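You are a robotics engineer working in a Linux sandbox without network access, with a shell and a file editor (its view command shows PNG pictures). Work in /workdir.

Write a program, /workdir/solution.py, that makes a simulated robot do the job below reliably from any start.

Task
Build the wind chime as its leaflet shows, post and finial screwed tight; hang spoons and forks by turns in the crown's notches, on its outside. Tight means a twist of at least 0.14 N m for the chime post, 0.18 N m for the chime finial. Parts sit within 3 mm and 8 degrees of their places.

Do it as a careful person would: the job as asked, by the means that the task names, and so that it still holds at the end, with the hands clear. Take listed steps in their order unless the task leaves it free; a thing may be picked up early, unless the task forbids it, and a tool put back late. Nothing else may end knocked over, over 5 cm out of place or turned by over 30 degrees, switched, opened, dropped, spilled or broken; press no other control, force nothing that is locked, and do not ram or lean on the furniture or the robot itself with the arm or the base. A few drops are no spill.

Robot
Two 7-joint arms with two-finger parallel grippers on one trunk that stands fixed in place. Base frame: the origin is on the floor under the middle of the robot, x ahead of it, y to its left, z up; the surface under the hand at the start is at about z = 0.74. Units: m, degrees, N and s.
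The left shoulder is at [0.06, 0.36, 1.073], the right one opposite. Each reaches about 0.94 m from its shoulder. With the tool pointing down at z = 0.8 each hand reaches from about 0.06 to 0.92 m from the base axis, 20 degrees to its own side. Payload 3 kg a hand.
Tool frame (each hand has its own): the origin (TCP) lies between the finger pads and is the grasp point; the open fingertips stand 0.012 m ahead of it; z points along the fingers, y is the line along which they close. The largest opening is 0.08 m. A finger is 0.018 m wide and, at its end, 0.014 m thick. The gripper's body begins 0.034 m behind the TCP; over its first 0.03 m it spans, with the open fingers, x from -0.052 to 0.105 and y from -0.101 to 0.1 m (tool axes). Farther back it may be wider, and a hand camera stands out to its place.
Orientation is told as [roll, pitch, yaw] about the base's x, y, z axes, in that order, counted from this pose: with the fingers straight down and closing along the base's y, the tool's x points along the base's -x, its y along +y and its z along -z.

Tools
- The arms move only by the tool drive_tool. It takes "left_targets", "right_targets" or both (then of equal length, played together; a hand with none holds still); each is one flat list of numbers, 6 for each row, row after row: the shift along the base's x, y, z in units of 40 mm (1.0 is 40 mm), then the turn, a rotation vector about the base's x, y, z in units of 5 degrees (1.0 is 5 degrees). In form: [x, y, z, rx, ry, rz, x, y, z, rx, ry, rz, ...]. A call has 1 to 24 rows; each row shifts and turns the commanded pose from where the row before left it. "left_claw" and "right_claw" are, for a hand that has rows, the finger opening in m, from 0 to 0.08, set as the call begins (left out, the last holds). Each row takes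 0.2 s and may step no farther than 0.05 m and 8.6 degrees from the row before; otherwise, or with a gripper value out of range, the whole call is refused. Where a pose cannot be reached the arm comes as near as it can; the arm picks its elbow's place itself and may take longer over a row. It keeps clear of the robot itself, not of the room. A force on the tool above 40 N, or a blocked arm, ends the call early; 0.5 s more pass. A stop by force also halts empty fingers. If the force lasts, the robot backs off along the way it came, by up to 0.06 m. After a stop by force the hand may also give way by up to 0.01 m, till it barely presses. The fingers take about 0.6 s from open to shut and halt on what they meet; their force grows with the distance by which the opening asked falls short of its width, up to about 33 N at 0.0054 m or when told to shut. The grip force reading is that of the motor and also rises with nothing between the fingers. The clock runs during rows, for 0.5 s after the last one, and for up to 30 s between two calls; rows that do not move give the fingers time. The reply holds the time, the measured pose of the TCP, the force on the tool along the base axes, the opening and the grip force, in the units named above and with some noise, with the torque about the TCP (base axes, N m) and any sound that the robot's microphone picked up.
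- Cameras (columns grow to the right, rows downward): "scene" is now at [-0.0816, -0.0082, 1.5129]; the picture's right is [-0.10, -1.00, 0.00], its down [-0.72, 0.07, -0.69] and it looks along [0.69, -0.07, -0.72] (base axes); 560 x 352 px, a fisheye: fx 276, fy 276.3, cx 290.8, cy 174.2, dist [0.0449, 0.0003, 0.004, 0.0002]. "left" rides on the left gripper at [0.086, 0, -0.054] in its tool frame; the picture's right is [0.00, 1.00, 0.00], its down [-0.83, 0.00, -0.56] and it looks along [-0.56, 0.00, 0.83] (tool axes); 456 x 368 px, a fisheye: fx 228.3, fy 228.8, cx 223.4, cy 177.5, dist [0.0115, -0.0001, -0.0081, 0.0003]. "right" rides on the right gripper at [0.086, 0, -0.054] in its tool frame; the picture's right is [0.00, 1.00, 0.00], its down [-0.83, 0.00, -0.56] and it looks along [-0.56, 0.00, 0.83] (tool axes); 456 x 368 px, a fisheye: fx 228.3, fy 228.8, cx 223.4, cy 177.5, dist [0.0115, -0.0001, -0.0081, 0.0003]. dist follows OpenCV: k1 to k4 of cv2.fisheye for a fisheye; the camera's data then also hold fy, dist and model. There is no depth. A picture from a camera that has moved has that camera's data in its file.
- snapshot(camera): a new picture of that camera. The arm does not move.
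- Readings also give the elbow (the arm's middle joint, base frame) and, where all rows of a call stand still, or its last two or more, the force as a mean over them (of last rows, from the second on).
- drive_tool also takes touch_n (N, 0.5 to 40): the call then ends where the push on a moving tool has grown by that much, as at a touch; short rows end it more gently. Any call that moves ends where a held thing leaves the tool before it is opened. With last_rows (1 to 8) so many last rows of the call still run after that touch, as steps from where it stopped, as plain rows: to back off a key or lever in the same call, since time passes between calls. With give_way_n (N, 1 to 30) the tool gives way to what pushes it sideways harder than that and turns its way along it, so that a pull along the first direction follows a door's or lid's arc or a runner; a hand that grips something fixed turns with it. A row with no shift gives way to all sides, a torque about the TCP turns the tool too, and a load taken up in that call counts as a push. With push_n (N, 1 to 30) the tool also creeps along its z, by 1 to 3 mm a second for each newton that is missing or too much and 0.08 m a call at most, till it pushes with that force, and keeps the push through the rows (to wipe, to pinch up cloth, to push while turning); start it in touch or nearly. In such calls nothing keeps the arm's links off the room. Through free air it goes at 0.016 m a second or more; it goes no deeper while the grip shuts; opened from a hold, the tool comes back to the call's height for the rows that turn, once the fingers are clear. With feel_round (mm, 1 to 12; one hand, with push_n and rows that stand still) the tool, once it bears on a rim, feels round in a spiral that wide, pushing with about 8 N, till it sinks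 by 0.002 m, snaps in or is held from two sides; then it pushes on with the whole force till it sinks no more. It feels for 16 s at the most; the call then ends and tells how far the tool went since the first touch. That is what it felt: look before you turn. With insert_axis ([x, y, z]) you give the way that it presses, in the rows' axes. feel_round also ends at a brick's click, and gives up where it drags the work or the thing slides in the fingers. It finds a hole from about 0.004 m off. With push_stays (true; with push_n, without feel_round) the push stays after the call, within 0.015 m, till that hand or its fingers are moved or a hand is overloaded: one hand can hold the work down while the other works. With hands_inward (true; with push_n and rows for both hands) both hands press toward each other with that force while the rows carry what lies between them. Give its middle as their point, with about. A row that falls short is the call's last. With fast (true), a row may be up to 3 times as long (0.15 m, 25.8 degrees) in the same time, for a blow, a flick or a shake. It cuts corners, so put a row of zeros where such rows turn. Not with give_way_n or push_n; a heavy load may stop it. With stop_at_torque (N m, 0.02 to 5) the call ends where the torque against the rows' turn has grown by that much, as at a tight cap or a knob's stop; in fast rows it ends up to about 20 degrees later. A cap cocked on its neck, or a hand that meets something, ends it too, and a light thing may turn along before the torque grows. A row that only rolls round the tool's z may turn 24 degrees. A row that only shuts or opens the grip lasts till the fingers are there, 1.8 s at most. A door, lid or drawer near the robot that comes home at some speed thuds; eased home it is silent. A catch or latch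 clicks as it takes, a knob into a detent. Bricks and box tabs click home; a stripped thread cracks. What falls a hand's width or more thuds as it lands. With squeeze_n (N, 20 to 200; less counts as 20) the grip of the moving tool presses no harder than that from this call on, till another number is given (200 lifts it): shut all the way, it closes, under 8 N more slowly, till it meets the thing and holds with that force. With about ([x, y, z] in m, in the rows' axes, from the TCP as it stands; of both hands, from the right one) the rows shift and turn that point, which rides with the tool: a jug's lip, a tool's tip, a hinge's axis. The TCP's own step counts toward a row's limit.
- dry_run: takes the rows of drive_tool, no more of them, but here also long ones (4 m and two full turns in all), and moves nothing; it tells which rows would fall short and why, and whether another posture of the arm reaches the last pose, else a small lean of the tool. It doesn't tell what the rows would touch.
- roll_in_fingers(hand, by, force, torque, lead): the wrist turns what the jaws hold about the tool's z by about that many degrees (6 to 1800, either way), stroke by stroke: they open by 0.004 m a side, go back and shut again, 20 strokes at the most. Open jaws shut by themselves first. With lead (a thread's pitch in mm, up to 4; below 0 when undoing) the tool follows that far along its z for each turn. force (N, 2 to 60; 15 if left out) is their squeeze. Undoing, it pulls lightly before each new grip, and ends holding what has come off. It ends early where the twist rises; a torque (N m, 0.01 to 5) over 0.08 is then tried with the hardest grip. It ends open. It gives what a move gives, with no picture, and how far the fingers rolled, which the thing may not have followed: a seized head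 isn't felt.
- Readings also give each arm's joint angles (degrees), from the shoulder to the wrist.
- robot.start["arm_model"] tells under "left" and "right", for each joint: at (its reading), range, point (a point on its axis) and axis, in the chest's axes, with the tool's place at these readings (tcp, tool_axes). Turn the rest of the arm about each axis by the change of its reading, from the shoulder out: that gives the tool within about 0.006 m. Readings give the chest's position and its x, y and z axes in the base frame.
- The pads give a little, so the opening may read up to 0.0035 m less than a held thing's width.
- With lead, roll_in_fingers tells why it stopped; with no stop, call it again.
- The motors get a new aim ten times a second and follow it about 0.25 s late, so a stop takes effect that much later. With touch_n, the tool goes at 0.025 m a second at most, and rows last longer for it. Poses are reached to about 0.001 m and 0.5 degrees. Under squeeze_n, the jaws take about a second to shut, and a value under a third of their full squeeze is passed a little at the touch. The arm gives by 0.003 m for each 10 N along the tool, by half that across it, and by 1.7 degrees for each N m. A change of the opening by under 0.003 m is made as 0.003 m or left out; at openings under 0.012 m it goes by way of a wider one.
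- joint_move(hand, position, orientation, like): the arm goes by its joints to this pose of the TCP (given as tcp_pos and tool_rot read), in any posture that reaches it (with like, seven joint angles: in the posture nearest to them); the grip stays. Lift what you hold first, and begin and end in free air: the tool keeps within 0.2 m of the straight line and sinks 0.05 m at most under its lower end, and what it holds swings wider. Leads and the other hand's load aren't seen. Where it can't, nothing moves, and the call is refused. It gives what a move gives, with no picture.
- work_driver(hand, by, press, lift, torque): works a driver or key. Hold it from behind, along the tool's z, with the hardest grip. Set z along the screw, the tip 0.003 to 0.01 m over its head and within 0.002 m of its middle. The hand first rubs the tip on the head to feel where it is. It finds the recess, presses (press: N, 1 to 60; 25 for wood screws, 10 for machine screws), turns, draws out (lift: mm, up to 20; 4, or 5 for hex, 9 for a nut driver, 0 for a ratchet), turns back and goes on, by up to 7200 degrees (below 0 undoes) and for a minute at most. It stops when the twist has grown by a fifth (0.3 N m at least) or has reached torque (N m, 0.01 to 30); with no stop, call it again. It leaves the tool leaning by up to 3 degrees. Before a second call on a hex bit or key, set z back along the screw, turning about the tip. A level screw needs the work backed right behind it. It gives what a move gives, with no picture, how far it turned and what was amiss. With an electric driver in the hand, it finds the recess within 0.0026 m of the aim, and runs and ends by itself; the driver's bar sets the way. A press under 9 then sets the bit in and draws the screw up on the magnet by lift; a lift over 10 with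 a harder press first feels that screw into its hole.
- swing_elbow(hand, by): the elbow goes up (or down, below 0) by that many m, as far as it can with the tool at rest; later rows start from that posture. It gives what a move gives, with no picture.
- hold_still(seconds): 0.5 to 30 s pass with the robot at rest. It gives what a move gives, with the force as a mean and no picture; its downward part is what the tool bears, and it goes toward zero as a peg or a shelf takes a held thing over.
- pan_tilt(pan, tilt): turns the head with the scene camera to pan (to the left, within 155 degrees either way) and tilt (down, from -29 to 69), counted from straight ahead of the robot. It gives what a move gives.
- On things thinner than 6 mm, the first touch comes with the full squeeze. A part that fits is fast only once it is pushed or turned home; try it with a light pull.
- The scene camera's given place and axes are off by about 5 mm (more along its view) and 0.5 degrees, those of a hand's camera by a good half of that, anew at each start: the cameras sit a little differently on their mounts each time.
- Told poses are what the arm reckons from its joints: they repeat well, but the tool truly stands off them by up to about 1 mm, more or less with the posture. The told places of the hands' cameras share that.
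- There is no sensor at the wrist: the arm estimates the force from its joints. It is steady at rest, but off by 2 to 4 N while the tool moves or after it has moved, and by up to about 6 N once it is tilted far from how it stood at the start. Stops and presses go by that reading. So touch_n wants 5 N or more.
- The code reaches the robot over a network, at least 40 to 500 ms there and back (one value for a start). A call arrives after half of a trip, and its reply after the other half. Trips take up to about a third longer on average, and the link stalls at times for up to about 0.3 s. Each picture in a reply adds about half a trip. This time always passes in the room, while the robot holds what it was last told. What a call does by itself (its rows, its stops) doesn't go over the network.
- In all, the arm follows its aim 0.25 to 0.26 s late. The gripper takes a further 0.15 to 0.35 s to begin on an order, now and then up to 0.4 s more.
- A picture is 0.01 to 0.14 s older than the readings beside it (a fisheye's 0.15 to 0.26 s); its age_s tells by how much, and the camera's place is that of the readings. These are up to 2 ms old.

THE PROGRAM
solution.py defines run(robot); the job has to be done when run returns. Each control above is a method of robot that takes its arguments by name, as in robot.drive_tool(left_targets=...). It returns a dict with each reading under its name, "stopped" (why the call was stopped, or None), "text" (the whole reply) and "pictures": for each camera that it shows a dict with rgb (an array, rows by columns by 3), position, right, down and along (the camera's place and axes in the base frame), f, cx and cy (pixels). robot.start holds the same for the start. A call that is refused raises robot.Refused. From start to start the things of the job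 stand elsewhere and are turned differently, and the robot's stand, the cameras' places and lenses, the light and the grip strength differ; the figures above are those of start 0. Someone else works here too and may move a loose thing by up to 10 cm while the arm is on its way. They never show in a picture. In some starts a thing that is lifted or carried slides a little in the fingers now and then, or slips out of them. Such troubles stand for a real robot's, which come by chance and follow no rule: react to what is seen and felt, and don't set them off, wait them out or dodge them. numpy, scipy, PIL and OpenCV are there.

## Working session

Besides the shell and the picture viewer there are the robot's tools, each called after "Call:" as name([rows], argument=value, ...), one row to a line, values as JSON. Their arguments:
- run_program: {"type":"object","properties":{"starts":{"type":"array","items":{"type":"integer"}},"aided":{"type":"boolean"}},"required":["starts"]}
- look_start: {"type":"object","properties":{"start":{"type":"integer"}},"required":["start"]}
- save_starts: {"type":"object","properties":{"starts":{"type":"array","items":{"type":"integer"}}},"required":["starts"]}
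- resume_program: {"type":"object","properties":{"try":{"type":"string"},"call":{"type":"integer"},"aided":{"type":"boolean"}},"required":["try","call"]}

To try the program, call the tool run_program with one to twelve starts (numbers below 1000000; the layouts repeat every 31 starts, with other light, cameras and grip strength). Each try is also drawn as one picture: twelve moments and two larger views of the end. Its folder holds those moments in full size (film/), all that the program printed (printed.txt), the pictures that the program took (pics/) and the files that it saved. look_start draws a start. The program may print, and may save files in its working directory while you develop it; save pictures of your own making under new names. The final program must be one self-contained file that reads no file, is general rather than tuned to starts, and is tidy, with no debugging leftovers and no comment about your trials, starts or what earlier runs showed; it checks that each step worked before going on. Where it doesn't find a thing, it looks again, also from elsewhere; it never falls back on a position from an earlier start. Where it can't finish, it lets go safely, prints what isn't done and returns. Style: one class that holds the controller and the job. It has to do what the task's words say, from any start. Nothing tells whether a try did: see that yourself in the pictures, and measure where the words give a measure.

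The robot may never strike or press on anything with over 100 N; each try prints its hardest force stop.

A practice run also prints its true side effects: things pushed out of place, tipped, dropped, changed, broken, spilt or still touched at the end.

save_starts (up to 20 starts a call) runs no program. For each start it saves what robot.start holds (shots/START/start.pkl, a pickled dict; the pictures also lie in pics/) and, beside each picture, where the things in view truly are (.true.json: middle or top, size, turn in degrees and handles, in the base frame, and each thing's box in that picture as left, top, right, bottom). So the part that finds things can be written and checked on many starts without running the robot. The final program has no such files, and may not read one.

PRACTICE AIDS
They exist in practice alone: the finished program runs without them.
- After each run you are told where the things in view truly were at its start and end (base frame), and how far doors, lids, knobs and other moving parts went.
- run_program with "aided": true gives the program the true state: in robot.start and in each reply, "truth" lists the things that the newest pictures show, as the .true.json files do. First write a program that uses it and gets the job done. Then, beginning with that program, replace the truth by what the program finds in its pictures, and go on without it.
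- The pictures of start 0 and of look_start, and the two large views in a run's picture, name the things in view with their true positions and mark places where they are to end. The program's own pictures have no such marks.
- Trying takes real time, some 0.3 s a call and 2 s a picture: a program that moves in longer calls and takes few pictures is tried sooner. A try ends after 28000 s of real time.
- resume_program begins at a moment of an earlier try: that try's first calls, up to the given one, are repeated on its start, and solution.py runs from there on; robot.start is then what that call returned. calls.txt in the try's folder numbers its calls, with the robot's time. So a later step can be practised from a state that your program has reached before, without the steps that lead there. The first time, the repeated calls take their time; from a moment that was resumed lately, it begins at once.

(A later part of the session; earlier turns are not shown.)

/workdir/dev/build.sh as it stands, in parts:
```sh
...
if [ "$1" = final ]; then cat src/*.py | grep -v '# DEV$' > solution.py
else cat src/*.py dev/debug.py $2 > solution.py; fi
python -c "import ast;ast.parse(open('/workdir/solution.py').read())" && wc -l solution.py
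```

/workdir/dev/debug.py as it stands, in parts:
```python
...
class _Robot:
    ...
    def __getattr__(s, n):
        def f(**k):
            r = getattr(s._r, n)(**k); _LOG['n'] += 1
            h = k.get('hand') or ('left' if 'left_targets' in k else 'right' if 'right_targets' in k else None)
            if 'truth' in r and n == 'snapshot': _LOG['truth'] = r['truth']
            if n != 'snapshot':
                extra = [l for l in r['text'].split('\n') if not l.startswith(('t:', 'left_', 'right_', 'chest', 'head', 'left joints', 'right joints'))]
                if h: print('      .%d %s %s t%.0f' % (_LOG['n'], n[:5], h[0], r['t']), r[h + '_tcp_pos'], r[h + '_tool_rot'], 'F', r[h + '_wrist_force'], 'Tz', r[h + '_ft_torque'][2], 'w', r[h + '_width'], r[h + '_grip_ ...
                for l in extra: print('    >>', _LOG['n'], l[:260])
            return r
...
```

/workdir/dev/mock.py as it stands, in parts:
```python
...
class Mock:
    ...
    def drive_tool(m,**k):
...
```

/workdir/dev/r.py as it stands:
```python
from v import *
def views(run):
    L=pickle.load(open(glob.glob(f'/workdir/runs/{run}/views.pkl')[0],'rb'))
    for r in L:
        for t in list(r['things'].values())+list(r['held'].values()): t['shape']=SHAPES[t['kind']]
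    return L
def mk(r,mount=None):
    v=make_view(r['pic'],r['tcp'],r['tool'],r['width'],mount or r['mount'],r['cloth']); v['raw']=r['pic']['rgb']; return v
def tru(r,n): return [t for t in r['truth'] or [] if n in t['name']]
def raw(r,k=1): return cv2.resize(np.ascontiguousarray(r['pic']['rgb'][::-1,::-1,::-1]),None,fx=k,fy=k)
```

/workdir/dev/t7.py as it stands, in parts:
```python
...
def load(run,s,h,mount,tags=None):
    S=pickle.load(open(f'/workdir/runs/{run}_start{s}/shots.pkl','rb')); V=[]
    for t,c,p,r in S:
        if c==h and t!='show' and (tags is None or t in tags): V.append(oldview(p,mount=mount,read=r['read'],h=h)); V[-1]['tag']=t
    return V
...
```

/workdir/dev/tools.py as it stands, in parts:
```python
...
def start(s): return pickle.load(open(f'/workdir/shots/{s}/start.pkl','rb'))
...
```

```bash
cd /workdir; grep -h '>>' runs/01[789]_start*/log.txt | grep -v 'stops so far' | grep -v 'as much as was asked' | cut -c1-330 | sed 's/^ *>> [0-9]* //' | sort | uniq -c | sort -rn | head -30; python -c "
import pickle
s=pickle.load(open('shots/0/start.pkl','rb')); print(s['arm_model']['left']); print([k for k in s])"
```

```text
     17 left hand out of reach, approached as far as the arm can: row 1 (row 1: joint 1 at its end (1 is at the shoulder); short by 0.032 m and 0.0 degrees)
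     15 left hand out of reach, approached as far as the arm can: row 1 (row 1: joint 1 at its end (1 is at the shoulder); short by 0.029 m and 0.0 degrees)
      7 left hand out of reach, approached as far as the arm can: row 1 (row 1: joint 1 at its end (1 is at the shoulder); short by 0.028 m and 0.0 degrees)
      6 strokes: 7
      6 left hand out of reach, approached as far as the arm can: row 1 (row 1: joint 1 at its end (1 is at the shoulder); short by 0.006 m and 0.0 degrees)
      4 left hand out of reach, approached as far as the arm can: row 1 (row 1: joint 1 at its end (1 is at the shoulder); short by 0.03 m and 0.0 degrees)
      4 left hand out of reach, approached as far as the arm can: row 1 (row 1: joint 1 at its end (1 is at the shoulder); short by 0.008 m and 0.0 degrees)
      3 left hand out of reach, approached as far as the arm can: row 1 (row 1: joint 1, 2 at its end (1 is at the shoulder); short by 0.008 m and 0.0 degrees)
      3 left hand out of reach, approached as far as the arm can: row 1 (row 1: joint 1 at its end (1 is at the shoulder); short by 0.026 m and 1.0 degrees)
      3 fingers rolled: 1120.0
      2 stopped in row 6 (right hand): the force on the tool passed its limit at 40 N (the readings are from after the stop); the commanded pose is now the measured one
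      2 left hand out of reach, approached as far as the arm can: row 2 (row 2: joint 1 at its end (1 is at the shoulder); short by 0.003 m and 1.0 degrees)
      2 left hand out of reach, approached as far as the arm can: row 1 (row 1: joint 1 at its end (1 is at the shoulder); short by 0.038 m and 0.0 degrees)
      2 left hand out of reach, approached as far as the arm can: row 1 (row 1: joint 1 at its end (1 is at the shoulder); short by 0.037 m and 1.0 degrees)
      2 left hand out of reach, approached as far as the arm can: row 1 (row 1: joint 1 at its end (1 is at the shoulder); short by 0.032 m and 1.0 degrees)
      2 left hand out of reach, approached as far as the arm can: row 1 (row 1: joint 1 at its end (1 is at the shoulder); short by 0.021 m and 0.0 degrees)
      2 left hand out of reach, approached as far as the arm can: row 1 (row 1: joint 1 at its end (1 is at the shoulder); short by 0.007 m and 5.0 degrees)
      2 left hand out of reach, approached as far as the arm can: row 1 (row 1: joint 1 at its end (1 is at the shoulder); short by 0.007 m and 0.0 degrees)
      2 left hand out of reach, approached as far as the arm can: row 1 (row 1: joint 1 at its end (1 is at the shoulder); short by 0.004 m and 2.0 degrees)
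      2 fingers rolled: 1100.0
      1 strokes: 0
      1 stopped: the jaws are shut, and hold nothing
      1 stopped in row 9 (right hand): the force on the tool passed its limit at 40 N (the readings are from after the stop); the commanded pose is now the measured one
      1 stopped in row 7 (left hand): the force on the tool passed its limit at 48 N (the readings are from after the stop); the commanded pose is now the measured one
      1 stopped in row 7 (left hand): the force on the tool passed its limit at 43 N (the readings are from after the stop); the commanded pose is now the measured one
      1 stopped in row 5 (left hand): the held thing left the tool; the commanded pose is now the measured one
      1 stopped in row 18 (left hand): the force on the tool passed its limit at 51 N (the readings are from after the stop); the commanded pose is now the measured one
      1 left hand out of reach, approached as far as the arm can: row 8 (row 8: joint 1 at its end (1 is at the shoulder); short by 0.02 m and 1.0 degrees)
      1 left hand out of reach, approached as far as the arm can: row 8 (row 8: joint 1 at its end (1 is at the shoulder); short by 0.019 m and 2.0 degrees)
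      1 left hand out of reach, approached as far as the arm can: row 8 (row 8: joint 1 at its end (1 is at the shoulder); short by 0.011 m and 1.0 degrees)
{'at': [14.19, -15.38, 8.04, 136.02, 2.47, 59.32, 20.58], 'range': [[-164.0, 164.0], [-99.0, 99.0], [-164.0, 164.0], [6.0, 174.0], [-164.0, 164.0], [-33.0, 179.0], [-209.0, 119.0]], 'point': [[0.06, 0.36, 0.0], [0.06, 0.36, 0.0], [-0.0212, 0.3805, 0.3047], [0.0523, 0.3501, 0.3264], [0.3992, 0.2153, 0.2008], [0.3992, 0.2153, 0.2008], [0.4814, 0.1843, 0.0937]], 'axis': [[0.0, 0.0, -1.0], [0.2452, 0.9695, 0.0], [0.2571, -0.065, -0.9642], [0.3735, 0.9269, 0.0371], [-0.8039, 0.3035, 0.5114], [0.3531, 0.9356, 0.0], [0.0013, -0.0005, 1.0]], 'slides': [False, False, False, False, False, False, False], 'tcp': [0.4813, 0.1843, -0.0063], 'tool_axes': [[-1.0, 0.0017, 0.0013], [0.0017, 1.0, 0.0005], [-0.0013, 0.0005, -1.0]]}
['stopped', 'text', 't', 'left_tcp_pos', 'left_tool_rot', 'left_wrist_force', 'left_ft_torque', 'left_width', 'left_grip_force', 'left_joint angles', 'left_elbow', 'right_tcp_pos', 'right_tool_rot', 'right_wrist_force', 'right_ft_torque', 'right_width', 'right_grip_force', 'right_joint angles', 'right_elbow', 'chest position', 'chest axes', 'head pan, tilt', 'pictures', 'arm_model']
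```

```bash
cd /workdir; grep -v 'stops so far' runs/019_start3/log.txt | grep -v '^      view' | grep -v cand | cut -c1-170 | sed -n '40,150p'
```

```text
      .37 drive l t60 [0.5072, -0.0374, 1.0506] [0.2, -0.1, -170.1] F [1.4, 0.2, -1.3] Tz 0.02 w 0.08 0.0 q7 -130.4
      .38 drive l t62 [0.5082, -0.0374, 0.7984] [0.2, -0.1, -170.0] F [0.9, -1.0, 0.9] Tz 0.09 w 0.08 0.1 q7 -136.8
      .40 drive l t66 [0.5318, -0.053, 0.7983] [-0.2, 0.1, -80.1] F [0.4, -1.1, -0.3] Tz 0.03 w 0.08 0.1 q7 -57.5
      .42 drive l t69 [0.5479, -0.031, 0.7986] [0.0, 0.2, 9.9] F [1.3, -0.8, 0.6] Tz 0.02 w 0.08 0.0 q7 20.3
  finial [ 0.5189 -0.0248  0.7576] -46 115 0.74 0.69
  #43 lay_aside finial [0.6, -0.14, 0.74]
   #43 grasp left finial .
    #43 close_in left finial .
     #43 study_finial
      .44 drive l t70 [0.5477, -0.0304, 0.8278] [0.0, 0.2, 9.8] F [1.0, -0.5, -0.1] Tz -0.07 w 0.08 0.0 q7 21.6
      .45 drive l t76 [0.5332, -0.0311, 0.8275] [0.1, 0.0, -157.0] F [0.4, -0.8, -0.4] Tz 0.03 w 0.08 0.1 q7 -127.0
      .46 drive l t79 [0.5276, -0.0314, 0.8281] [-0.1, -0.2, 133.5] F [0.3, -0.9, 0.7] Tz 0.03 w 0.08 0.0 q7 -188.4
  close finial [ 0.5192 -0.0249  0.7577] [ 0.626 -0.647 -0.436] 0.51
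      .48 drive l t80 [0.5255, -0.0321, 0.7835] [-0.1, -0.2, 133.5] F [-0.6, -0.8, 0.4] Tz -0.03 w 0.042 0.1 q7 -188.9
  close finial [ 0.5198 -0.0237  0.7577] [ 0.572 -0.697 -0.432] 0.51
      .50 drive l t83 [0.5262, -0.031, 0.7532] [0.2, 0.2, 133.6] F [0.6, -1.4, 2.0] Tz 0.0 w 0.042 0.1 q7 -189.2
  close finial [ 0.519  -0.0238  0.7572] [ 0.622 -0.686 -0.376] 0.55
      .52 drive l t84 [0.5262, -0.031, 0.7533] [0.2, 0.2, 133.6] F [0.6, -1.4, 1.9] Tz 0.0 w 0.042 0.1 q7 -189.2
      .53 drive l t85 [0.5254, -0.0312, 0.7532] [0.2, 0.2, 133.6] F [1.5, -1.0, 0.5] Tz -0.03 w 0.042 0.1 q7 -189.1
      .54 drive l t86 [0.526, -0.0317, 0.7538] [0.2, 0.2, 133.6] F [1.1, -1.3, -0.3] Tz -0.01 w 0.042 0.0 q7 -189.1
      .55 drive l t87 [0.526, -0.0317, 0.7539] [0.2, 0.2, 133.6] F [1.2, -1.3, -0.3] Tz -0.01 w 0.042 0.0 q7 -189.1
      .56 drive l t88 [0.5258, -0.0305, 0.7527] [0.2, 0.2, 133.6] F [1.6, -1.5, -0.2] Tz 0.01 w 0.042 0.1 q7 -189.1
      .57 drive l t90 [0.5259, -0.0304, 0.7528] [0.2, 0.2, 134.0] F [2.1, -1.1, -0.6] Tz -0.03 w 0.0254 33.0 q7 -188.8
      .58 drive l t92 [0.5255, -0.0309, 0.7833] [0.2, 0.2, 134.0] F [0.5, -1.3, -1.6] Tz -0.08 w 0.0254 33.3 q7 -188.2
   #58 put_down [0.6, -0.14, 0.74]
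      .59 drive l t93 [0.526, -0.0312, 0.7993] [-0.4, 0.1, 134.0] F [0.9, -1.3, -2.3] Tz -0.09 w 0.0254 32.5 q7 -188.3
      .60 drive l t98 [0.5661, 0.2203, 0.7996] [0.3, 17.9, -60.3] F [0.0, -0.4, -0.1] Tz -0.14 w 0.0254 32.8 q7 -60.0
      .61 drive l t100 [0.5764, 0.2839, 0.7996] [0.0, 22.5, -18.7] F [0.2, -2.1, 0.0] Tz -0.12 w 0.0254 32.8 q7 -34.0
      .62 drive l t101 [0.5767, 0.2841, 0.7844] [0.0, 22.4, -18.5] F [0.9, 0.6, 0.9] Tz 0.09 w 0.0254 33.0 q7 -34.7
      .63 drive l t104 [0.5747, 0.2837, 0.7546] [0.1, 22.1, -18.0] F [0.6, -0.7, 1.9] Tz 0.09 w 0.0254 33.1 q7 -34.8
    >> 63 stopped in row 12 (left hand): the force on the tool changed by as much as was asked; the commanded pose now lies on the row's line, as far along as the tool go
    #63 release left
      .64 drive l t106 [0.5747, 0.2837, 0.7546] [0.1, 22.1, -18.0] F [0.4, -1.0, 1.6] Tz 0.07 w 0.0394 0.0 q7 -34.8
      .65 drive l t108 [0.5746, 0.2844, 0.7949] [0.1, 22.1, -17.9] F [0.7, -0.4, -1.0] Tz -0.11 w 0.0394 0.1 q7 -33.6
  #65 park left
      .66 drive l t110 [0.5745, 0.2849, 1.0495] [0.1, 22.0, -18.0] F [0.5, -0.4, -0.1] Tz -0.17 w 0.0394 0.2 q7 -25.8
      .67 drive l t112 [0.4202, 0.4486, 1.0498] [-0.3, 0.1, -0.1] F [1.2, -1.9, -0.5] Tz -0.18 w 0.0394 0.0 q7 -40.2
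 #67 slide_foot [0.6, -0.14, 0.74]
  #67 grasp right foot .
   #67 close_in right foot .
      .68 drive r t116 [0.7922, -0.1695, 1.0505] [-0.1, 0.1, 74.7] F [0.5, 0.0, -0.6] Tz -0.11 w 0.08 0.1 q7 -62.8
      .69 drive r t118 [0.7928, -0.17, 0.8501] [0.2, -0.2, 74.2] F [1.1, 1.4, -0.9] Tz -0.03 w 0.08 0.0 q7 -64.1
  close foot [ 0.7934 -0.17    0.74  ] [0. 0. 1.] 0.67
      .71 drive r t119 [0.7927, -0.1692, 0.8054] [-0.3, 0.2, 74.8] F [1.3, 0.5, 0.2] Tz -0.03 w 0.0242 0.0 q7 -64.2
  close foot [ 0.7931 -0.17    0.74  ] [0. 0. 1.] 0.57
      .73 drive r t121 [0.7933, -0.17, 0.7765] [0.3, -0.1, 74.8] F [1.8, 0.9, 1.1] Tz -0.01 w 0.0242 0.1 q7 -64.5
  close foot [ 0.7931 -0.17    0.74  ] [0. 0. 1.] 0.53
      .75 drive r t122 [0.7936, -0.1702, 0.776] [-0.2, -0.3, 74.8] F [1.8, 1.0, 0.2] Tz -0.01 w 0.0242 0.0 q7 -64.5
      .76 drive r t123 [0.7935, -0.1705, 0.7761] [-0.2, -0.3, 74.8] F [1.7, 1.0, 0.3] Tz 0.0 w 0.0242 0.0 q7 -64.5
      .77 drive r t124 [0.7923, -0.1693, 0.7761] [-0.2, -0.3, 74.8] F [2.3, -0.1, -0.1] Tz -0.11 w 0.0242 0.0 q7 -64.5
      .78 drive r t125 [0.7934, -0.1706, 0.776] [-0.2, -0.3, 74.8] F [1.5, 0.9, 0.1] Tz -0.1 w 0.0242 0.1 q7 -64.5
      .79 drive r t126 [0.7934, -0.1705, 0.7761] [-0.2, -0.3, 74.8] F [1.5, 0.8, 0.2] Tz -0.08 w 0.0242 0.0 q7 -64.5
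      .80 drive r t128 [0.7933, -0.1691, 0.7762] [-0.1, -0.3, 74.6] F [1.4, 0.8, 0.1] Tz -0.13 w 0.0073 32.7 q7 -64.3
      .81 drive r t132 [0.5991, -0.1389, 0.774] [0.0, -0.3, 74.8] F [3.9, 0.9, -0.8] Tz 0.08 w 0.0073 32.7 q7 -59.7
  #81 release right
      .82 drive r t134 [0.599, -0.1388, 0.7759] [0.0, -0.3, 74.8] F [1.0, 0.6, -0.9] Tz 0.02 w 0.0214 0.0 q7 -59.7
      .83 drive r t136 [0.5988, -0.1392, 0.8454] [0.0, -0.3, 74.8] F [2.2, 0.8, -1.4] Tz -0.05 w 0.0214 0.0 q7 -58.7
  #83 confirm_chime right 8
  chime [ 0.5989 -0.1395  0.7378] 0.68
  #84 park right
      .85 drive r t138 [0.5987, -0.1397, 1.0505] [0.0, -0.3, 74.7] F [1.8, 1.0, -0.5] Tz -0.01 w 0.0214 0.1 q7 -53.9
      .86 drive r t141 [0.4209, -0.4494, 1.05] [-0.1, 0.2, 0.0] F [2.0, 1.6, 0.6] Tz -0.01 w 0.0214 0.0 q7 -2.5
spot [ 0.6  -0.14  0.74] 0.024 0.5830951894845302
 #86 study_foot right
      .87 drive r t144 [0.599, -0.1392, 1.0504] [0.1, -0.2, -47.8] F [-0.2, 0.1, -0.4] Tz 0.04 w 0.08 0.1 q7 70.3
      .88 drive r t146 [0.5994, -0.14, 0.8231] [0.0, -0.2, -47.8] F [1.6, 0.2, -0.1] Tz 0.12 w 0.08 0.1 q7 69.7
      .90 drive r t149 [0.599, -0.1402, 0.8231] [-0.2, 0.3, 22.1] F [1.9, 0.6, 0.2] Tz 0.07 w 0.08 0.0 q7 7.7
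      .92 drive r t152 [0.5995, -0.1381, 0.8232] [-0.1, 0.2, 92.3] F [1.4, 0.1, -0.3] Tz -0.1 w 0.08 0.1 q7 -54.4
      .94 drive r t155 [0.5518, -0.1586, 0.823] [0.5, -30.1, 22.0] F [0.8, -0.2, -0.6] Tz 0.17 w 0.08 0.1 q7 -12.8
  #95 calibrate right (foot)
mount right [ 85.57  -2.4  -53.14] [0.62] [ 0.599  -0.1382  0.7399]
  #95 park right
      .96 drive r t158 [0.5519, -0.1589, 1.0505] [-0.1, -30.2, 22.5] F [0.3, 1.1, -0.6] Tz -0.08 w 0.08 0.2 q7 4.9
      .97 drive r t160 [0.4196, -0.45, 1.0492] [-0.1, 0.0, 0.1] F [1.2, 2.4, 0.2] Tz -0.07 w 0.08 0.1 q7 -1.2
 #97 study_foot left
      .98 drive l t164 [0.5989, -0.1373, 1.0491] [0.0, 0.0, -112.5] F [0.2, -1.7, -1.5] Tz 0.04 w 0.0794 0.1 q7 -84.7
      .99 drive l t166 [0.5991, -0.138, 0.8252] [-0.1, 0.0, -112.8] F [-0.4, -1.1, 0.8] Tz 0.04 w 0.0794 0.0 q7 -89.6
      .101 drive l t169 [0.5987, -0.1385, 0.8253] [0.1, -0.2, -42.9] F [0.0, -1.7, 0.1] Tz -0.06 w 0.0794 0.2 q7 -22.9
      .103 drive l t173 [0.599, -0.1384, 0.8252] [0.1, 0.1, 27.5] F [1.0, -1.4, -0.5] Tz 0.0 w 0.0794 0.0 q7 45.1
      .105 drive l t176 [0.5626, -0.1043, 0.8256] [0.2, -30.2, -42.7] F [0.0, -2.5, -1.8] Tz 0.06 w 0.0794 0.1 q7 -60.8
  #106 calibrate left (foot)
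mount left [ 85.16   0.42 -56.67] [0.69] [ 0.599  -0.1381  0.7404]
  #106 park left
      .107 drive l t178 [0.5622, -0.1043, 1.0501] [-0.2, -29.9, -42.5] F [0.4, -3.2, -1.4] Tz 0.02 w 0.0794 0.0 q7 -33.7
      .108 drive l t182 [0.4202, 0.4508, 1.0493] [-0.2, -0.2, 0.0] F [0.3, -1.0, 0.1] Tz -0.05 w 0.0794 0.0 q7 -36.0
 #108 clear_way [0.599, -0.1381, 0.7404]
#108 fit_post
 #108 thread post 0.034 0
  #108 take_part post 0.034
   #108 make_room post . [0.599, -0.1381, 0.7404]
   #108 grasp left post .
    #108 close_in left post .
      .109 drive l t186 [0.8418, 0.1489, 1.0496] [0.2, -15.6, -15.4] F [-0.1, -2.3, -1.6] Tz 0.04 w 0.0794 0.0 q7 18.6
      .110 drive l t187 [0.8412, 0.1489, 1.0376] [-0.1, -16.2, -15.3] F [1.0, -1.5, -0.1] Tz 0.0 w 0.0794 0.1 q7 19.7
  close post [0.8388 0.1485 0.7481] [ 0.011 -0.002  1.   ] 0.64
      .112 drive l t189 [0.841, 0.1482, 0.9933] [-0.1, -16.2, -14.8] F [1.1, -1.4, -0.4] Tz 0.09 w 0.0236 0.1 q7 22.0
  close post [0.8389 0.1484 0.7482] [ 0.015 -0.003  1.   ] 0.63
      .114 drive l t191 [0.8418, 0.147, 0.963] [0.4, -16.0, -15.4] F [0.6, -2.1, 0.6] Tz 0.1 w 0.0236 0.1 q7 22.3
  close post [0.8392 0.1483 0.7482] [ 0.017 -0.003  1.   ] 0.64
      .116 drive l t192 [0.8436, 0.1478, 0.9636] [-0.1, -16.1, -15.3] F [-0.4, -2.0, -1.3] Tz 0.03 w 0.0236 0.0 q7 22.0
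      .117 drive l t193 [0.8429, 0.1475, 0.9635] [0.0, -16.1, -15.3] F [0.8, -2.2, -1.1] Tz 0.04 w 0.0236 0.0 q7 22.2
      .118 drive l t195 [0.8429, 0.1475, 0.9634] [0.0, -16.1, -15.3] F [0.4, -2.0, -1.0] Tz 0.06 w 0.008 33.3 q7 22.2
      .119 drive l t197 [0.8426, 0.1477, 0.9934] [-0.1, -16.1, -15.3] F [0.7, -0.6, -4.2] Tz -0.04 w 0.008 32.9 q7 21.3
   #119 check_held left
  held [ 63.32  -0.   205.71] [ 63.22  -0.23 205.68] [-0.293  0.    -0.956] [-0.312 -0.    -0.95 ] 0.67
  #120 sight_tip -42.74 0.034 0
      .121 drive l t198 [0.8423, 0.1476, 1.0141] [-0.1, -16.1, -15.3] F [1.4, -2.3, -3.8] Tz 0.0 w 0.008 33.0 q7 20.6
      .122 drive l t201 [0.6344, -0.0955, 1.0143] [-0.2, -17.8, -42.6] F [0.3, -2.0, -2.9] Tz 0.04 w 0.008 32.8 q7 28.6
      .124 drive l t202 [0.6226, -0.1073, 1.0142] [-0.2, -17.9, -42.6] F [0.8, -2.9, -3.6] Tz 0.14 w 0.008 33.4 q7 32.6
    >> 124 left hand out of reach, approached as far as the arm can: row 1 (row 1: joint 1 at its end (1 is at the shoulder); short by 0.02 m and 0.0 degrees)
      .125 drive l t202 [0.6211, -0.1086, 1.0148] [-0.1, -18.0, -42.7] F [-0.6, -1.7, -3.2] Tz 0.01 w 0.008 32.8 q7 32.6
```

```bash
cd /workdir; python - <<'E'
s=open('dev/debug.py').read()
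s=s.replace("'q7', r[h + '_joint angles'][6])","'q', *[round(x) for x in r[h + '_joint angles']])")
open('dev/debug.py','w').write(s)
E
cat > solution.py <<'E'
import numpy as np
def run(robot):
    def show(tag, r):
        print(tag, 't%.1f' % r['t'], r['left_tcp_pos'], r['left_tool_rot'], [round(x) for x in r['left_joint angles']], r['left_elbow'], r['stopped'], [l[:200] for l in r['text'].split('\n') if not l.startswith(('t:', 'left_', 'right_', 'chest', 'head'))])
        return r
    def go(d, rv=(0, 0, 0), n=10):
        return robot.drive_tool(left_targets=(list(np.array(d) / 0.04 / n) + list(np.array(rv) / 5 / n)) * n + [0] * 6)
    show('start', robot.start)
    print([k for k in robot.start])
    show('up', go((0, 0, 0.255)))
    show('swing', robot.swing_elbow(hand='left', by=0.2))
    show('level', go((0, 0, 0), (0, -22, 0)))
    r = show('park', go((-0.155, 0.165, 0), (0, 0, 18)))
    show('swing', robot.swing_elbow(hand='left', by=0.2))
    show('down', robot.swing_elbow(hand='left', by=-0.05))
    show('out', go((0.2, -0.2, 0.05)))
    show('back', go((-0.2, 0.2, -0.05)))
    show('out', go((0.2, -0.2, 0.05)))
    show('back', go((-0.2, 0.2, -0.05)))
    show('jm', robot.joint_move(hand='left', position=[0.42, 0.45, 1.05], orientation=[0, 0, 0], like=[-14, -20, 0, 140, 0, 60, -14]))
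    show('jm', robot.joint_move(hand='left', position=[0.42, 0.45, 1.05], orientation=[0, 0, 0], like=[160, 20, -160, 140, 0, 60, -14]))
    show('jm', robot.joint_move(hand='left', position=[0.42, 0.45, 1.05], orientation=[0, 0, 0], like=[-14, -20, 0, 140, 0, 60, -14]))
E
```

```text
(no output)
```

Call:
resume_program(try="019_start3", call=65)

```text
start 3: the program ran to its end; ended at 148 s after 13 calls; force stops 0; side effects: none; picture: runs/020_start3/film.png
truly, at the start (base frame, m): chime foot middle [0.794, -0.169, 0.757], turned -95.0 degrees; clapper disc middle [0.694, 0.263, 0.748], turned 96.0 degrees; copper tube middle [0.772, 0.15, 0.783], turned -91.0 degrees; chime bead middle [0.608, 0.217, 0.75], turned 95.0 degrees; copper crown middle [0.795, 0.025, 0.757], turned -91.0 degrees; chime bead middle [0.669, 0.146, 0.758], turned 4.0 degrees; chime dome middle [0.664, 0.002, 0.761], turned -91.0 degrees; chime spoon middle [0.683, -0.36, 0.831], turned -118.0 degrees; chime fork middle [0.741, -0.422, 0.831], turned -118.0 degrees; chime spoon middle [0.658, -0.408, 0.831], turned -118.0 degrees; chime fork middle [0.716, -0.47, 0.831], turned -118.0 degrees; chime spoon middle [0.633, -0.456, 0.831], turned -118.0 degrees; chime fork middle [0.691, -0.518, 0.831], turned -118.0 degrees; chime spoon middle [0.608, -0.504, 0.831], turned -118.0 degrees; chime fork middle [0.666, -0.566, 0.831], turned -118.0 degrees; chime post middle [0.842, 0.149, 0.864], turned -91.0 degrees
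truly, at the end (base frame, m): chime foot middle [0.794, -0.169, 0.757], turned -95.0 degrees; clapper disc middle [0.694, 0.263, 0.748], turned 96.0 degrees; copper tube middle [0.772, 0.15, 0.783], turned -91.0 degrees; chime bead middle [0.608, 0.217, 0.75], turned 95.0 degrees; copper crown middle [0.795, 0.025, 0.757], turned -91.0 degrees; chime bead middle [0.669, 0.146, 0.758], turned 4.0 degrees; chime dome middle [0.664, 0.002, 0.761], turned -91.0 degrees; chime spoon middle [0.683, -0.36, 0.831], turned -118.0 degrees; chime fork middle [0.741, -0.422, 0.831], turned -118.0 degrees; chime spoon middle [0.658, -0.408, 0.831], turned -118.0 degrees; chime fork middle [0.716, -0.47, 0.831], turned -118.0 degrees; chime spoon middle [0.633, -0.456, 0.831], turned -118.0 degrees; chime fork middle [0.691, -0.518, 0.831], turned -118.0 degrees; chime spoon middle [0.608, -0.504, 0.831], turned -118.0 degrees; chime fork middle [0.666, -0.566, 0.831], turned -118.0 degrees; chime post middle [0.842, 0.149, 0.864], turned -91.0 degrees
p_pos', 'left_tool_rot', 'left_wrist_force', 'left_ft_torque', 'left_width', 'left_grip_force', 'left_joint angles', 'left_elbow', 'right_tcp_pos', 'right_tool_rot', 'right_wrist_force', 'right_ft_torque', 'right_width', 'right_grip_force', 'right_joint angles', 'right_elbow', "left joints allow a turn about the tool's z of", 'chest position', 'chest axes', 'head pan, tilt', 'pictures', 'arm_model']
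up t110.8 [0.5745, 0.2845, 1.0501] [0.1, 22.0, -18.0] [75, 28, -75, 106, 19, 89, -26] [0.181, 0.2201, 1.3421] None ["left joints allow a turn about the tool's z of: [190.0, -170.0]"]
swing t112.3 [0.575, 0.2843, 1.0493] [0.2, 22.0, -17.9] [53, 14, -47, 107, 5, 86, -14] [0.1859, 0.292, 1.3669] None ['left hand out of reach, approached as far as the arm can: row 1']
level t115.1 [0.575, 0.2839, 1.049] [6.8, 1.1, -16.5] [57, -4, -46, 126, -12, 59, 1] [0.1282, 0.3651, 1.3919] None ["left joints allow a turn about the tool's z of: [210.0, -110.0]"]
park t117.9 [0.4193, 0.4491, 1.0493] [6.5, 1.0, 1.1] [33, -40, -41, 150, -34, 68, 16] [-0.0401, 0.4889, 1.356] None ["left joints allow a turn about the tool's z of: [250.0, -180.0]"]
swing t119.2 [0.4198, 0.4487, 1.0493] [6.5, 1.0, 1.1] [11, -32, -21, 151, -20, 61, 4] [-0.036, 0.41, 1.3808] None ['left hand out of reach, approached as far as the arm can: row 1']
down t120.8 [0.4199, 0.4493, 1.0491] [6.6, 1.0, 1.1] [41, -45, -47, 149, -40, 72, 21] [-0.037, 0.5271, 1.3361] None []
out t123.6 [0.6199, 0.2487, 1.099] [6.6, 1.2, 1.1] [67, 8, -57, 108, 0, 70, 12] [0.158, 0.306, 1.3801] None ["left joints allow a turn about the tool's z of: [220.0, -140.0]"]
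back t126.4 [0.4196, 0.449, 1.0494] [6.6, 1.2, 1.2] [43, -46, -48, 149, -41, 73, 22] [-0.0359, 0.5329, 1.3329] None ["left joints allow a turn about the tool's z of: [250.0, -180.0]"]
out t129.2 [0.6197, 0.2487, 1.0994] [6.6, 1.2, 1.1] [69, 8, -58, 108, 1, 70, 11] [0.157, 0.304, 1.38] None ["left joints allow a turn about the tool's z of: [220.0, -140.0]"]
back t132.0 [0.4193, 0.4489, 1.0495] [6.6, 1.1, 1.2] [44, -47, -49, 149, -42, 73, 22] [-0.0362, 0.538, 1.33] None ["left joints allow a turn about the tool's z of: [250.0, -180.0]"]
jm t134.7 [0.4197, 0.45, 1.05] [0.0, -0.1, -0.2] [-23, -31, 9, 152, 5, 59, -19] [-0.0179, 0.3131, 1.387] None []
jm t141.4 [0.4202, 0.4502, 1.0505] [0.0, -0.1, 0.2] [144, 32, -159, 151, 13, 60, -24] [-0.007, 0.2758, 1.3819] None []
jm t147.6 [0.42, 0.4498, 1.05] [-0.1, 0.1, -0.1] [-23, -30, 9, 152, 5, 59, -18] [-0.017, 0.3131, 1.3872] None []
```

```bash
cd /workdir; for r in 019_start0 019_start5 019_start7; do echo $r; grep -E '^  (held|hung|hook|seat|sunk|crown)|^twist' runs/$r/log.txt | cut -c1-150 | awk '/held/{h++; if (h%2==1) print; next}{print}' | grep -v '  crown' | head -48; done
```

```text
019_start0
  held [ 32.3    0.   212.79] [ 33.03   0.43 212.8 ] [-0.149 -0.    -0.989] [-0.162 -0.002 -0.987] 0.63
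twist (array([-0.8, -0.9,  0.9]), array([ 0.1 , -0.05,  0.  ])) (array([-1. ,  0.1,  0.9]), array([ 0.12, -0.05, -0.15]))
twist (array([-0.1,  2.6,  0.2]), array([ 0.39, -0.12,  0.02])) (array([ 0.3,  0.4, -0.7]), array([ 0.2 , -0.2 , -0.21]))
  held [ 0.24  0.   18.22] [-0.15  0.2  18.48] [-0.008 -0.    -1.   ] [-0.008 -0.006 -1.   ] 0.58
  seat disc [-2.  -0.5  1.2] 0.7
  held [-0.17  0.   68.19] [-0.3   0.16 68.25] [ 0.002 -0.    -1.   ] [-0.002  0.    -1.   ] 0.76
  seat tube [ 0.4  0.4 -0.8] 0.72
  held [-0.1 -0.  13.6] [-0.21 -0.25 13.93] [ 0.003  0.    -1.   ] [-0.008  0.018 -1.   ] 0.6
  seat bead 1 [ 0.4  0.1 -1.6] 0.59
  held [ 3.19 -0.   18.02] [ 3.12  0.27 18.11] [-0.149  0.    -0.989] [-0.146  0.003 -0.989] 0.55
  seat crown [-0.1  0.4 -0.3] 0.62
  held [ 0.14  0.   14.41] [-0.41 -0.02 14.48] [ 0.  0. -1.] [-0.004  0.006 -1.   ] 0.61
  seat bead 2 [ 0.3  0.2 -0.3] 0.6
  held [ 0.37 -0.   28.05] [ 0.24 -0.05 27.96] [-0.005  0.    -1.   ] [ 0.008  0.007 -1.   ] 0.65
  seat dome [-0.7  0.5  0.5] 0.59
  held [ 3.97 -0.   10.36] [ 3.75  0.31 10.21] [-0.678  0.    -0.735] [-0.659  0.    -0.752] 0.38
  sunk [-0.1     0.      5.0923]
  held [-0.03  0.   -1.91] [-0.36  0.41 -1.92] [-0.021  0.    -1.   ] [-0.015  0.012 -1.   ] 0.52
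  hook [0.2275 0.5381 0.5055]
  hung [ 0.0084 -0.1415  0.6499] [ 0.0173 -0.007   0.9998] 0.58
  hook [0.4051 0.3274 0.3581]
  hung [-0.4895  0.5714 -0.2394] [0.0008 0.0159 0.9999] 0.57
  held [ 0.59 -0.   -1.69] [ 0.75  0.22 -1.66] [-0.014 -0.    -1.   ] [-0.015  0.004 -1.   ] 0.62
  hook [ 0.7875 -0.0218  0.8802]
  hung [-0.0178  0.2702  0.5583] [-0.0187  0.0041  0.9998] 0.66
  hook [0.5175 0.3238 0.1157]
  hung [-0.4371  0.769   0.6199] [-0.0079 -0.0137  0.9999] 0.66
  held [-0.03  0.   -1.44] [ 0.64  0.32 -1.36] [ 0.003  0.    -1.   ] [-0.002  0.011 -1.   ] 0.52
  hook [ 0.2871 -0.1069  0.0667]
  hung [-0.0642 -0.3188 -0.1025] [0.0054 0.0008 1.    ] 0.59
  hook [0.5405 0.3795 0.1859]
  hung [ 0.5162  0.5207 -0.186 ] [0.0019 0.0062 1.    ] 0.61
  held [-0.5   0.   -2.83] [-0.59  0.33 -2.78] [-0.003  0.    -1.   ] [-0.006  0.011 -1.   ] 0.6
  hook [ 0.0609  0.1182 -0.0574]
  hung [ 0.1865  0.438  -0.2353] [-0.0082  0.0055  1.    ] 0.65
  hook [ 0.1434 -0.4351 -0.4605]
  hung [ 0.404  -0.5576 -0.9541] [0.0023 0.0007 1.    ] 0.64
019_start5
  held [ 31.18   0.   213.16] [ 31.12   0.02 213.34] [-0.143 -0.    -0.99 ] [-0.142 -0.    -0.99 ] 0.65
twist (array([ 0.4, -0.7,  0. ]), array([ 0.08, -0.1 ,  0.06])) (array([ 0.5, -0.9, -0.2]), array([ 0.1 , -0.08,  0.06]))
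twist (array([ 0.5, -0.8,  2.7]), array([ 0.08, -0.01,  0.04])) (array([-0.4, -1. , -0.4]), array([ 0.09, -0.09,  0.03]))
  held [ 0.43  0.   19.41] [-0.    0.1  19.36] [-0.015 -0.    -1.   ] [-0.015 -0.004 -1.   ] 0.66
  seat disc [-1.2  0.3 -0.2] 0.74
  held [ 0.31 -0.   68.16] [ 0.55 -0.17 68.15] [ 0.  0. -1.] [-0.004  0.002 -1.   ] 0.77
  seat tube [0.5 0.7 0.5] 0.75
  held [ 0.15 -0.   13.83] [-0.46 -0.12 14.02] [ 0.  0. -1.] [-0.014  0.006 -1.   ] 0.72
  seat bead 1 [0.5 0.5 0. ] 0.64
  held [ 1.06  0.   18.56] [ 0.46  0.03 18.33] [-0.018 -0.    -1.   ] [-0.009 -0.001 -1.   ] 0.64
  seat crown [-0.3 -0.1 -0. ] 0.68
  held [ 0.05  0.   14.3 ] [-0.48 -0.02 13.6 ] [-0.002 -0.    -1.   ] [-0.023  0.004 -1.   ] 0.68
  seat bead 2 [-0.   0.2 -0.1] 0.65
  held [ 0.27  0.   28.34] [ 0.19  0.19 28.51] [-0.004 -0.    -1.   ] [-0.005 -0.006 -1.   ] 0.76
  seat dome [-0.4  0.8  0.5] 0.61
  held [ 5.01 -0.   10.55] [ 5.13 -0.37 10.57] [-0.64   0.    -0.768] [-0.614 -0.    -0.79 ] 0.34
  sunk [-0.1    -0.1     5.7487]
  held [ 0.45 -0.   -1.76] [ 0.19  0.18 -1.83] [-0.016 -0.    -1.   ] [-0.033 -0.015 -0.999] 0.5
  hook [ 1.0988 -0.2111  0.0652]
  hung [ 0.2977 -0.0132  0.3324] [ 0.0146 -0.0078  0.9999] 0.6
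  hook [ 0.9541 -0.1062  0.3146]
  hung [-0.3639  0.2728  0.0016] [0.0059 0.0094 0.9999] 0.64
  held [-0.    0.   -2.05] [ 0.51  0.13 -1.95] [-0.014  0.    -1.   ] [-0.011  0.011 -1.   ] 0.6
  hook [0.3401 0.3311 0.177 ]
  hung [ 0.4172  0.1329 -0.5246] [-0.0104 -0.0017  0.9999] 0.63
  hook [ 0.8581  0.2983 -0.129 ]
  hung [-0.2438  0.8046 -0.207 ] [-0.0077 -0.0131  0.9999] 0.67
  held [-0.36  0.   -1.91] [-0.3   0.24 -1.82] [-0.005  0.    -1.   ] [-0.008  0.011 -1.   ] 0.57
  hook [-0.4045  0.3581 -0.2266]
  hung [0.2153 0.1647 0.3877] [0.0046 0.0026 1.    ] 0.56
  hook [-0.649   0.04    0.4985]
  hung [-0.0642  0.1833 -0.9988] [0.0047 0.0051 1.    ] 0.63
  held [ 0.24  0.   -2.01] [-0.73  0.24 -1.97] [ 0.007  0.    -1.   ] [-0.008  0.007 -1.   ] 0.54
  hook [ 0.0035  0.3148 -0.4485]
  hung [0.0959 0.3122 0.1416] [-0.0032  0.0052  1.    ] 0.63
  hook [-0.6796  0.2257 -0.3468]
  hung [ 0.7364 -0.0676  0.4091] [-0.0125 -0.0045  0.9999] 0.62
019_start7
```

```bash
cd /workdir; cat dev/t21.py; grep -v 'stops so far' runs/019_start7/log.txt | grep -v '^      view' | cut -c1-170 | sed -n '/study_finial/,$p' | head -60; grep -v 'stops so far' runs/018_start7/log.txt | grep -B12 -A8 'left the tool' | cut -c1-170
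```

```text
from r import *
ims=[]
for run in sys.argv[1:]:
    A=views(run); I=[i for i,r in enumerate(A) if r['stage'].endswith('study_finial')][:3]
    if not I: continue
    t=A[I[-1]+1]['things']['finial']
    for i in I+[I[-1]+2]:
        v=mk(A[i]); ims.append(overlay(v,[t],size=300,box=(point_of(t,0.013),0.028*228/np.linalg.norm(v['eye']-t['place']))))
save(ims,4)
   #35 study_finial
      .36 drive l t69 [0.5858, 0.0795, 1.0499] [-0.1, -0.2, -156.5] F [0.5, 0.3, -0.7] Tz -0.02 w 0.08 0.0 q7 -129.7
      .37 drive l t72 [0.5842, 0.0805, 0.8033] [0.3, -0.1, -156.9] F [0.1, -0.5, 0.4] Tz 0.12 w 0.08 0.0 q7 -135.5
      .39 drive l t76 [0.6108, 0.0698, 0.8034] [-0.1, 0.1, -66.2] F [-0.3, 0.4, -1.2] Tz 0.16 w 0.08 0.1 q7 -55.7
      .41 drive l t80 [0.622, 0.0958, 0.8035] [0.1, -0.1, 23.4] F [0.7, 0.1, -0.3] Tz 0.1 w 0.08 0.1 q7 21.8
  finial [0.5993 0.0952 0.7672] -51 143 0.748 0.68
  #42 lay_aside finial [0.6, -0.028, 0.74]
   #42 grasp left finial .
    #42 close_in left finial .
     #42 study_finial
      .43 drive l t82 [0.6221, 0.0963, 0.8331] [0.1, -0.1, 23.3] F [-0.3, -1.0, 0.8] Tz 0.06 w 0.08 0.0 q7 23.2
      .44 drive l t88 [0.6102, 0.0907, 0.8337] [0.0, -11.5, -141.5] F [0.3, -1.4, 0.6] Tz 0.2 w 0.08 0.0 q7 -132.9
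      .45 drive l t92 [0.6032, 0.0884, 0.8329] [0.1, -17.8, 129.4] F [-0.4, 0.0, 0.0] Tz 0.06 w 0.08 0.1 q7 -198.4
  close finial [0.6002 0.0954 0.7672] [ 0.361 -0.485 -0.797] 0.4
      .47 drive l t94 [0.6029, 0.0928, 0.7939] [-0.3, -17.9, 129.6] F [0.4, 1.2, -0.6] Tz 0.07 w 0.042 0.1 q7 -197.6
  close finial [0.6003 0.0954 0.7672] [ 0.347 -0.495 -0.797] 0.32
      .49 drive l t96 [0.6026, 0.0931, 0.8343] [-0.2, -17.9, 129.6] F [0.5, 0.1, -1.8] Tz -0.04 w 0.042 0.2 q7 -197.9
    #49 search left finial
      .50 drive l t98 [0.602, 0.0923, 1.0002] [0.1, -17.9, 129.5] F [0.3, 0.2, 0.4] Tz -0.02 w 0.042 0.0 q7 -200.0
      .51 drive l t104 [0.5374, 0.0733, 0.9999] [0.1, -3.6, -67.0] F [1.8, -0.8, -0.3] Tz 0.06 w 0.042 0.1 q7 -39.1
      .52 drive l t106 [0.5215, 0.0684, 0.9996] [-0.2, -0.2, -26.2] F [0.5, 0.6, -0.9] Tz 0.0 w 0.042 0.0 q7 5.2
      .54 drive l t108 [0.5728, 0.176, 0.9997] [0.2, 0.0, -25.9] F [-0.3, 0.4, 0.6] Tz 0.2 w 0.042 0.1 q7 -7.1
   cand finial [0.603 0.089 0.748] 0.87 0.71 [ 0.6   0.11 -0.79]
   cand finial [0.732 0.113 0.748] 0.16 0.01 [-0.13  0.79 -0.59]
   cand finial [0.738 0.176 0.748] 0.14 0.01 [ 0.66  0.17 -0.73]
    #55 close_in left finial .
     #55 study_finial
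      .56 drive l t114 [0.5843, 0.083, 1.0001] [-0.1, 0.1, -156.6] F [-0.4, -0.7, 1.0] Tz 0.14 w 0.08 0.1 q7 -129.8
      .57 drive l t116 [0.5839, 0.0812, 0.8037] [-0.1, 0.1, -156.5] F [0.4, -0.6, -0.4] Tz 0.01 w 0.08 0.0 q7 -131.8
      .59 drive l t120 [0.6096, 0.0724, 0.8038] [0.1, -0.2, -66.5] F [0.1, -1.3, 0.6] Tz 0.11 w 0.08 0.2 q7 -54.0
      .61 drive l t125 [0.6215, 0.0977, 0.8037] [-0.1, 0.2, 23.7] F [-0.2, -1.3, 0.4] Tz 0.19 w 0.08 0.0 q7 23.3
  finial [0.6039 0.0893 0.748 ] 91 0 0.748 0.73
      .63 drive l t127 [0.622, 0.0988, 0.8343] [-0.1, 0.2, 23.6] F [1.0, -0.2, -0.6] Tz 0.02 w 0.08 0.1 q7 24.7
      .64 drive l t130 [0.6033, 0.0891, 0.8342] [0.2, -0.1, -26.4] F [0.1, -0.6, -0.8] Tz 0.27 w 0.08 0.0 q7 -18.5
  close finial [0.6033 0.0896 0.748 ] [-0.  0.  1.] 0.63
      .66 drive l t132 [0.6036, 0.0887, 0.7915] [0.2, -0.1, -26.4] F [-0.2, -0.2, 0.3] Tz 0.12 w 0.042 0.0 q7 -20.9
  close finial [0.6033 0.0896 0.748 ] [-0.  0.  1.] 0.65
      .68 drive l t135 [0.6035, 0.0902, 0.7611] [-0.2, 0.1, -26.5] F [0.1, -0.9, 0.7] Tz 0.11 w 0.042 0.1 q7 -22.5
  close finial [0.6033 0.0896 0.748 ] [-0.  0.  1.] 0.66
      .70 drive l t137 [0.6034, 0.09, 0.762] [-0.2, 0.1, -26.5] F [1.1, 0.0, 0.6] Tz 0.05 w 0.042 0.0 q7 -22.4
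      .71 drive l t138 [0.6033, 0.089, 0.7613] [-0.2, 0.1, -26.5] F [1.4, -0.1, 0.8] Tz 0.08 w 0.042 0.0 q7 -22.3
      .72 drive l t139 [0.6034, 0.0901, 0.7612] [-0.2, 0.1, -26.5] F [0.5, 0.3, 0.6] Tz 0.01 w 0.042 0.0 q7 -22.4
      .73 drive l t141 [0.6034, 0.0889, 0.7622] [-0.2, 0.1, -26.5] F [0.7, 0.3, -0.6] Tz -0.02 w 0.042 0.0 q7 -22.3
      .74 drive l t142 [0.6034, 0.0901, 0.7611] [-0.2, 0.1, -26.5] F [1.5, 0.1, 0.2] Tz 0.02 w 0.042 0.1 q7 -22.4
      .75 drive l t144 [0.6034, 0.0901, 0.7612] [-0.2, 0.1, -26.5] F [1.3, 0.1, 0.4] Tz -0.01 w 0.0252 19.9 q7 -22.4
      .76 drive l t146 [0.6034, 0.0901, 0.7917] [-0.2, 0.1, -26.5] F [-0.9, -0.5, -1.1] Tz -0.03 w 0.0252 20.4 q7 -20.9
   #76 put_down [0.6, -0.028, 0.74]
      .77 drive l t147 [0.6029, 0.0902, 0.8056] [0.3, 0.4, -26.5] F [0.2, -0.7, -0.4] Tz -0.06 w 0.0252 20.3 q7 -19.6
      .78 drive l t150 [0.7437, 0.3802, 0.807] [0.0, -0.4, -28.3] F [-0.2, -0.6, -0.9] Tz 0.0 w 0.0252 19.6 q7 -48.2
      .79 drive l t151 [0.7445, 0.3794, 0.7854] [0.1, 0.5, -28.4] F [-0.1, -0.6, 0.2] Tz 0.1 w 0.0252 20.5 q7 -48.4
      .80 drive l t155 [0.7446, 0.3802, 0.7536] [-0.1, -0.1, -28.4] F [1.9, -0.2, 0.7] Tz 0.27 w 0.0252 20.3 q7 -49.4
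    #80 release left
      .81 drive l t157 [0.7446, 0.3803, 0.7537] [-0.1, -0.1, -28.4] F [1.9, 0.0, 1.2] Tz 0.26 w 0.0392 0.1 q7 -49.4
      .82 drive l t159 [0.7443, 0.3803, 0.7931] [-0.1, -0.1, -28.4] F [-0.4, -0.5, -1.5] Tz -0.09 w 0.0392 0.0 q7 -48.5
  #82 park left
      .83 drive l t161 [0.7442, 0.3808, 1.051] [-0.1, -0.2, -28.4] F [-0.1, -1.2, -0.1] Tz -0.06 w 0.0392 0.2 q7 -41.8
      .84 drive l t164 [0.4206, 0.4499, 1.0496] [0.4, 0.3, 0.1] F [0.4, -0.8, -0.4] Tz 0.13 w 0.0392 0.0 q7 7.4
 #84 slide_foot [0.6, -0.028, 0.74]
  #84 grasp right foot .
   #84 close_in right foot .
      view 49
  close disc [0.635  0.2788 0.7496] [ 0.004 -0.009  1.   ] 0.62
      .234 drive l t485 [0.635, 0.2787, 0.7686] [0.1, -0.2, -78.2] F [-0.2, -1.5, 0.4] Tz 0.34 w 0.0396 0.0 q7 -72.1
      view 50
  close disc [0.635  0.2788 0.7497] [ 0.004 -0.012  1.   ] 0.59
      .236 drive l t486 [0.6354, 0.2786, 0.7688] [-0.4, -0.1, -78.2] F [-0.4, -1.1, -0.6] Tz 0.29 w 0.0396 0.0 q7 -72.1
      .237 drive l t488 [0.6354, 0.2785, 0.7688] [-0.4, -0.1, -78.2] F [-0.2, -1.1, -0.5] Tz 0.28 w 0.0396 0.1 q7 -72.1
      .238 drive l t489 [0.6354, 0.2785, 0.7688] [-0.4, -0.1, -78.2] F [-0.3, -1.1, -0.2] Tz 0.29 w 0.0396 0.0 q7 -72.1
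      .239 drive l t490 [0.6342, 0.2784, 0.769] [-0.3, -0.1, -78.2] F [-0.3, -1.6, 0.9] Tz 0.28 w 0.0396 0.1 q7 -72.1
      .240 drive l t492 [0.6353, 0.2785, 0.7682] [-0.4, -0.1, -78.2] F [-0.2, 0.0, -0.2] Tz 0.23 w 0.0396 0.1 q7 -72.1
      .241 drive l t494 [0.6353, 0.2785, 0.7682] [-0.3, -0.1, -78.2] F [-0.2, 0.0, -0.1] Tz 0.23 w 0.0238 19.6 q7 -72.1
      .242 drive l t496 [0.6354, 0.2784, 0.798] [-0.4, -0.1, -78.2] F [0.0, -1.3, 0.2] Tz 0.1 w 0.0 15.5 q7 -71.8
    >> 242 stopped in row 5 (left hand): the held thing left the tool; the commanded pose is now the measured one
Traceback (most recent call last):
  File "solution.py", line 1340, in run
    try: _script(c)
         ~~~~~~~^^^
  File "solution.py", line 1345, in _script
    def _script(c): c.run()
                    ~~~~~^^
  File "solution.py", line 1280, in run
```

```bash
cd /workdir; cat > solution.py <<'E'
import numpy as np
def run(robot):
    def go(d, n=1, z=1):
        r = robot.drive_tool(left_targets=(list(np.array(d) / 40 / n) + [0] * 3) * n + [0] * 6 * z)
        return np.array(r['left_tcp_pos']) * 1000
    p = np.array(robot.start['left_tcp_pos']) * 1000
    goal = np.array([600, -80, 1030.])
    go(goal - p, 10)
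    c = goal.copy()
    a = np.radians(-39); R = np.array([[np.cos(a), -np.sin(a), 0], [np.sin(a), np.cos(a), 0], [0, 0, 1]])
    out = []
    for d in [(0,0,0),(0,2,0),(0,.3,0),(0,.3,0),(0,-.05,0),(0,-.1,0),(0,-.3,0),(0,-.3,0),(0,.1,0),(0,.5,0),(0,0,0),(0,0,-4),(0,0,-4),(.3,0,-2),(-.3,0,-2),(0,0,8),(0,0,-.2),(0,0,-8),(2,0,0),(-.3,0,0),(-.3,0,0),(0,-2,-4),(0,-.3,-2),(0,0,-9),(0,0,9),(0,2,-4),(0,.3,-2),(0,0,-9)]:
        c += R @ d
        p = go(R @ d, 9 if abs(d[2]) == 9 else 1)
        print(d, ((p - c) @ R).round(1))
E
```

```text
(no output)
```

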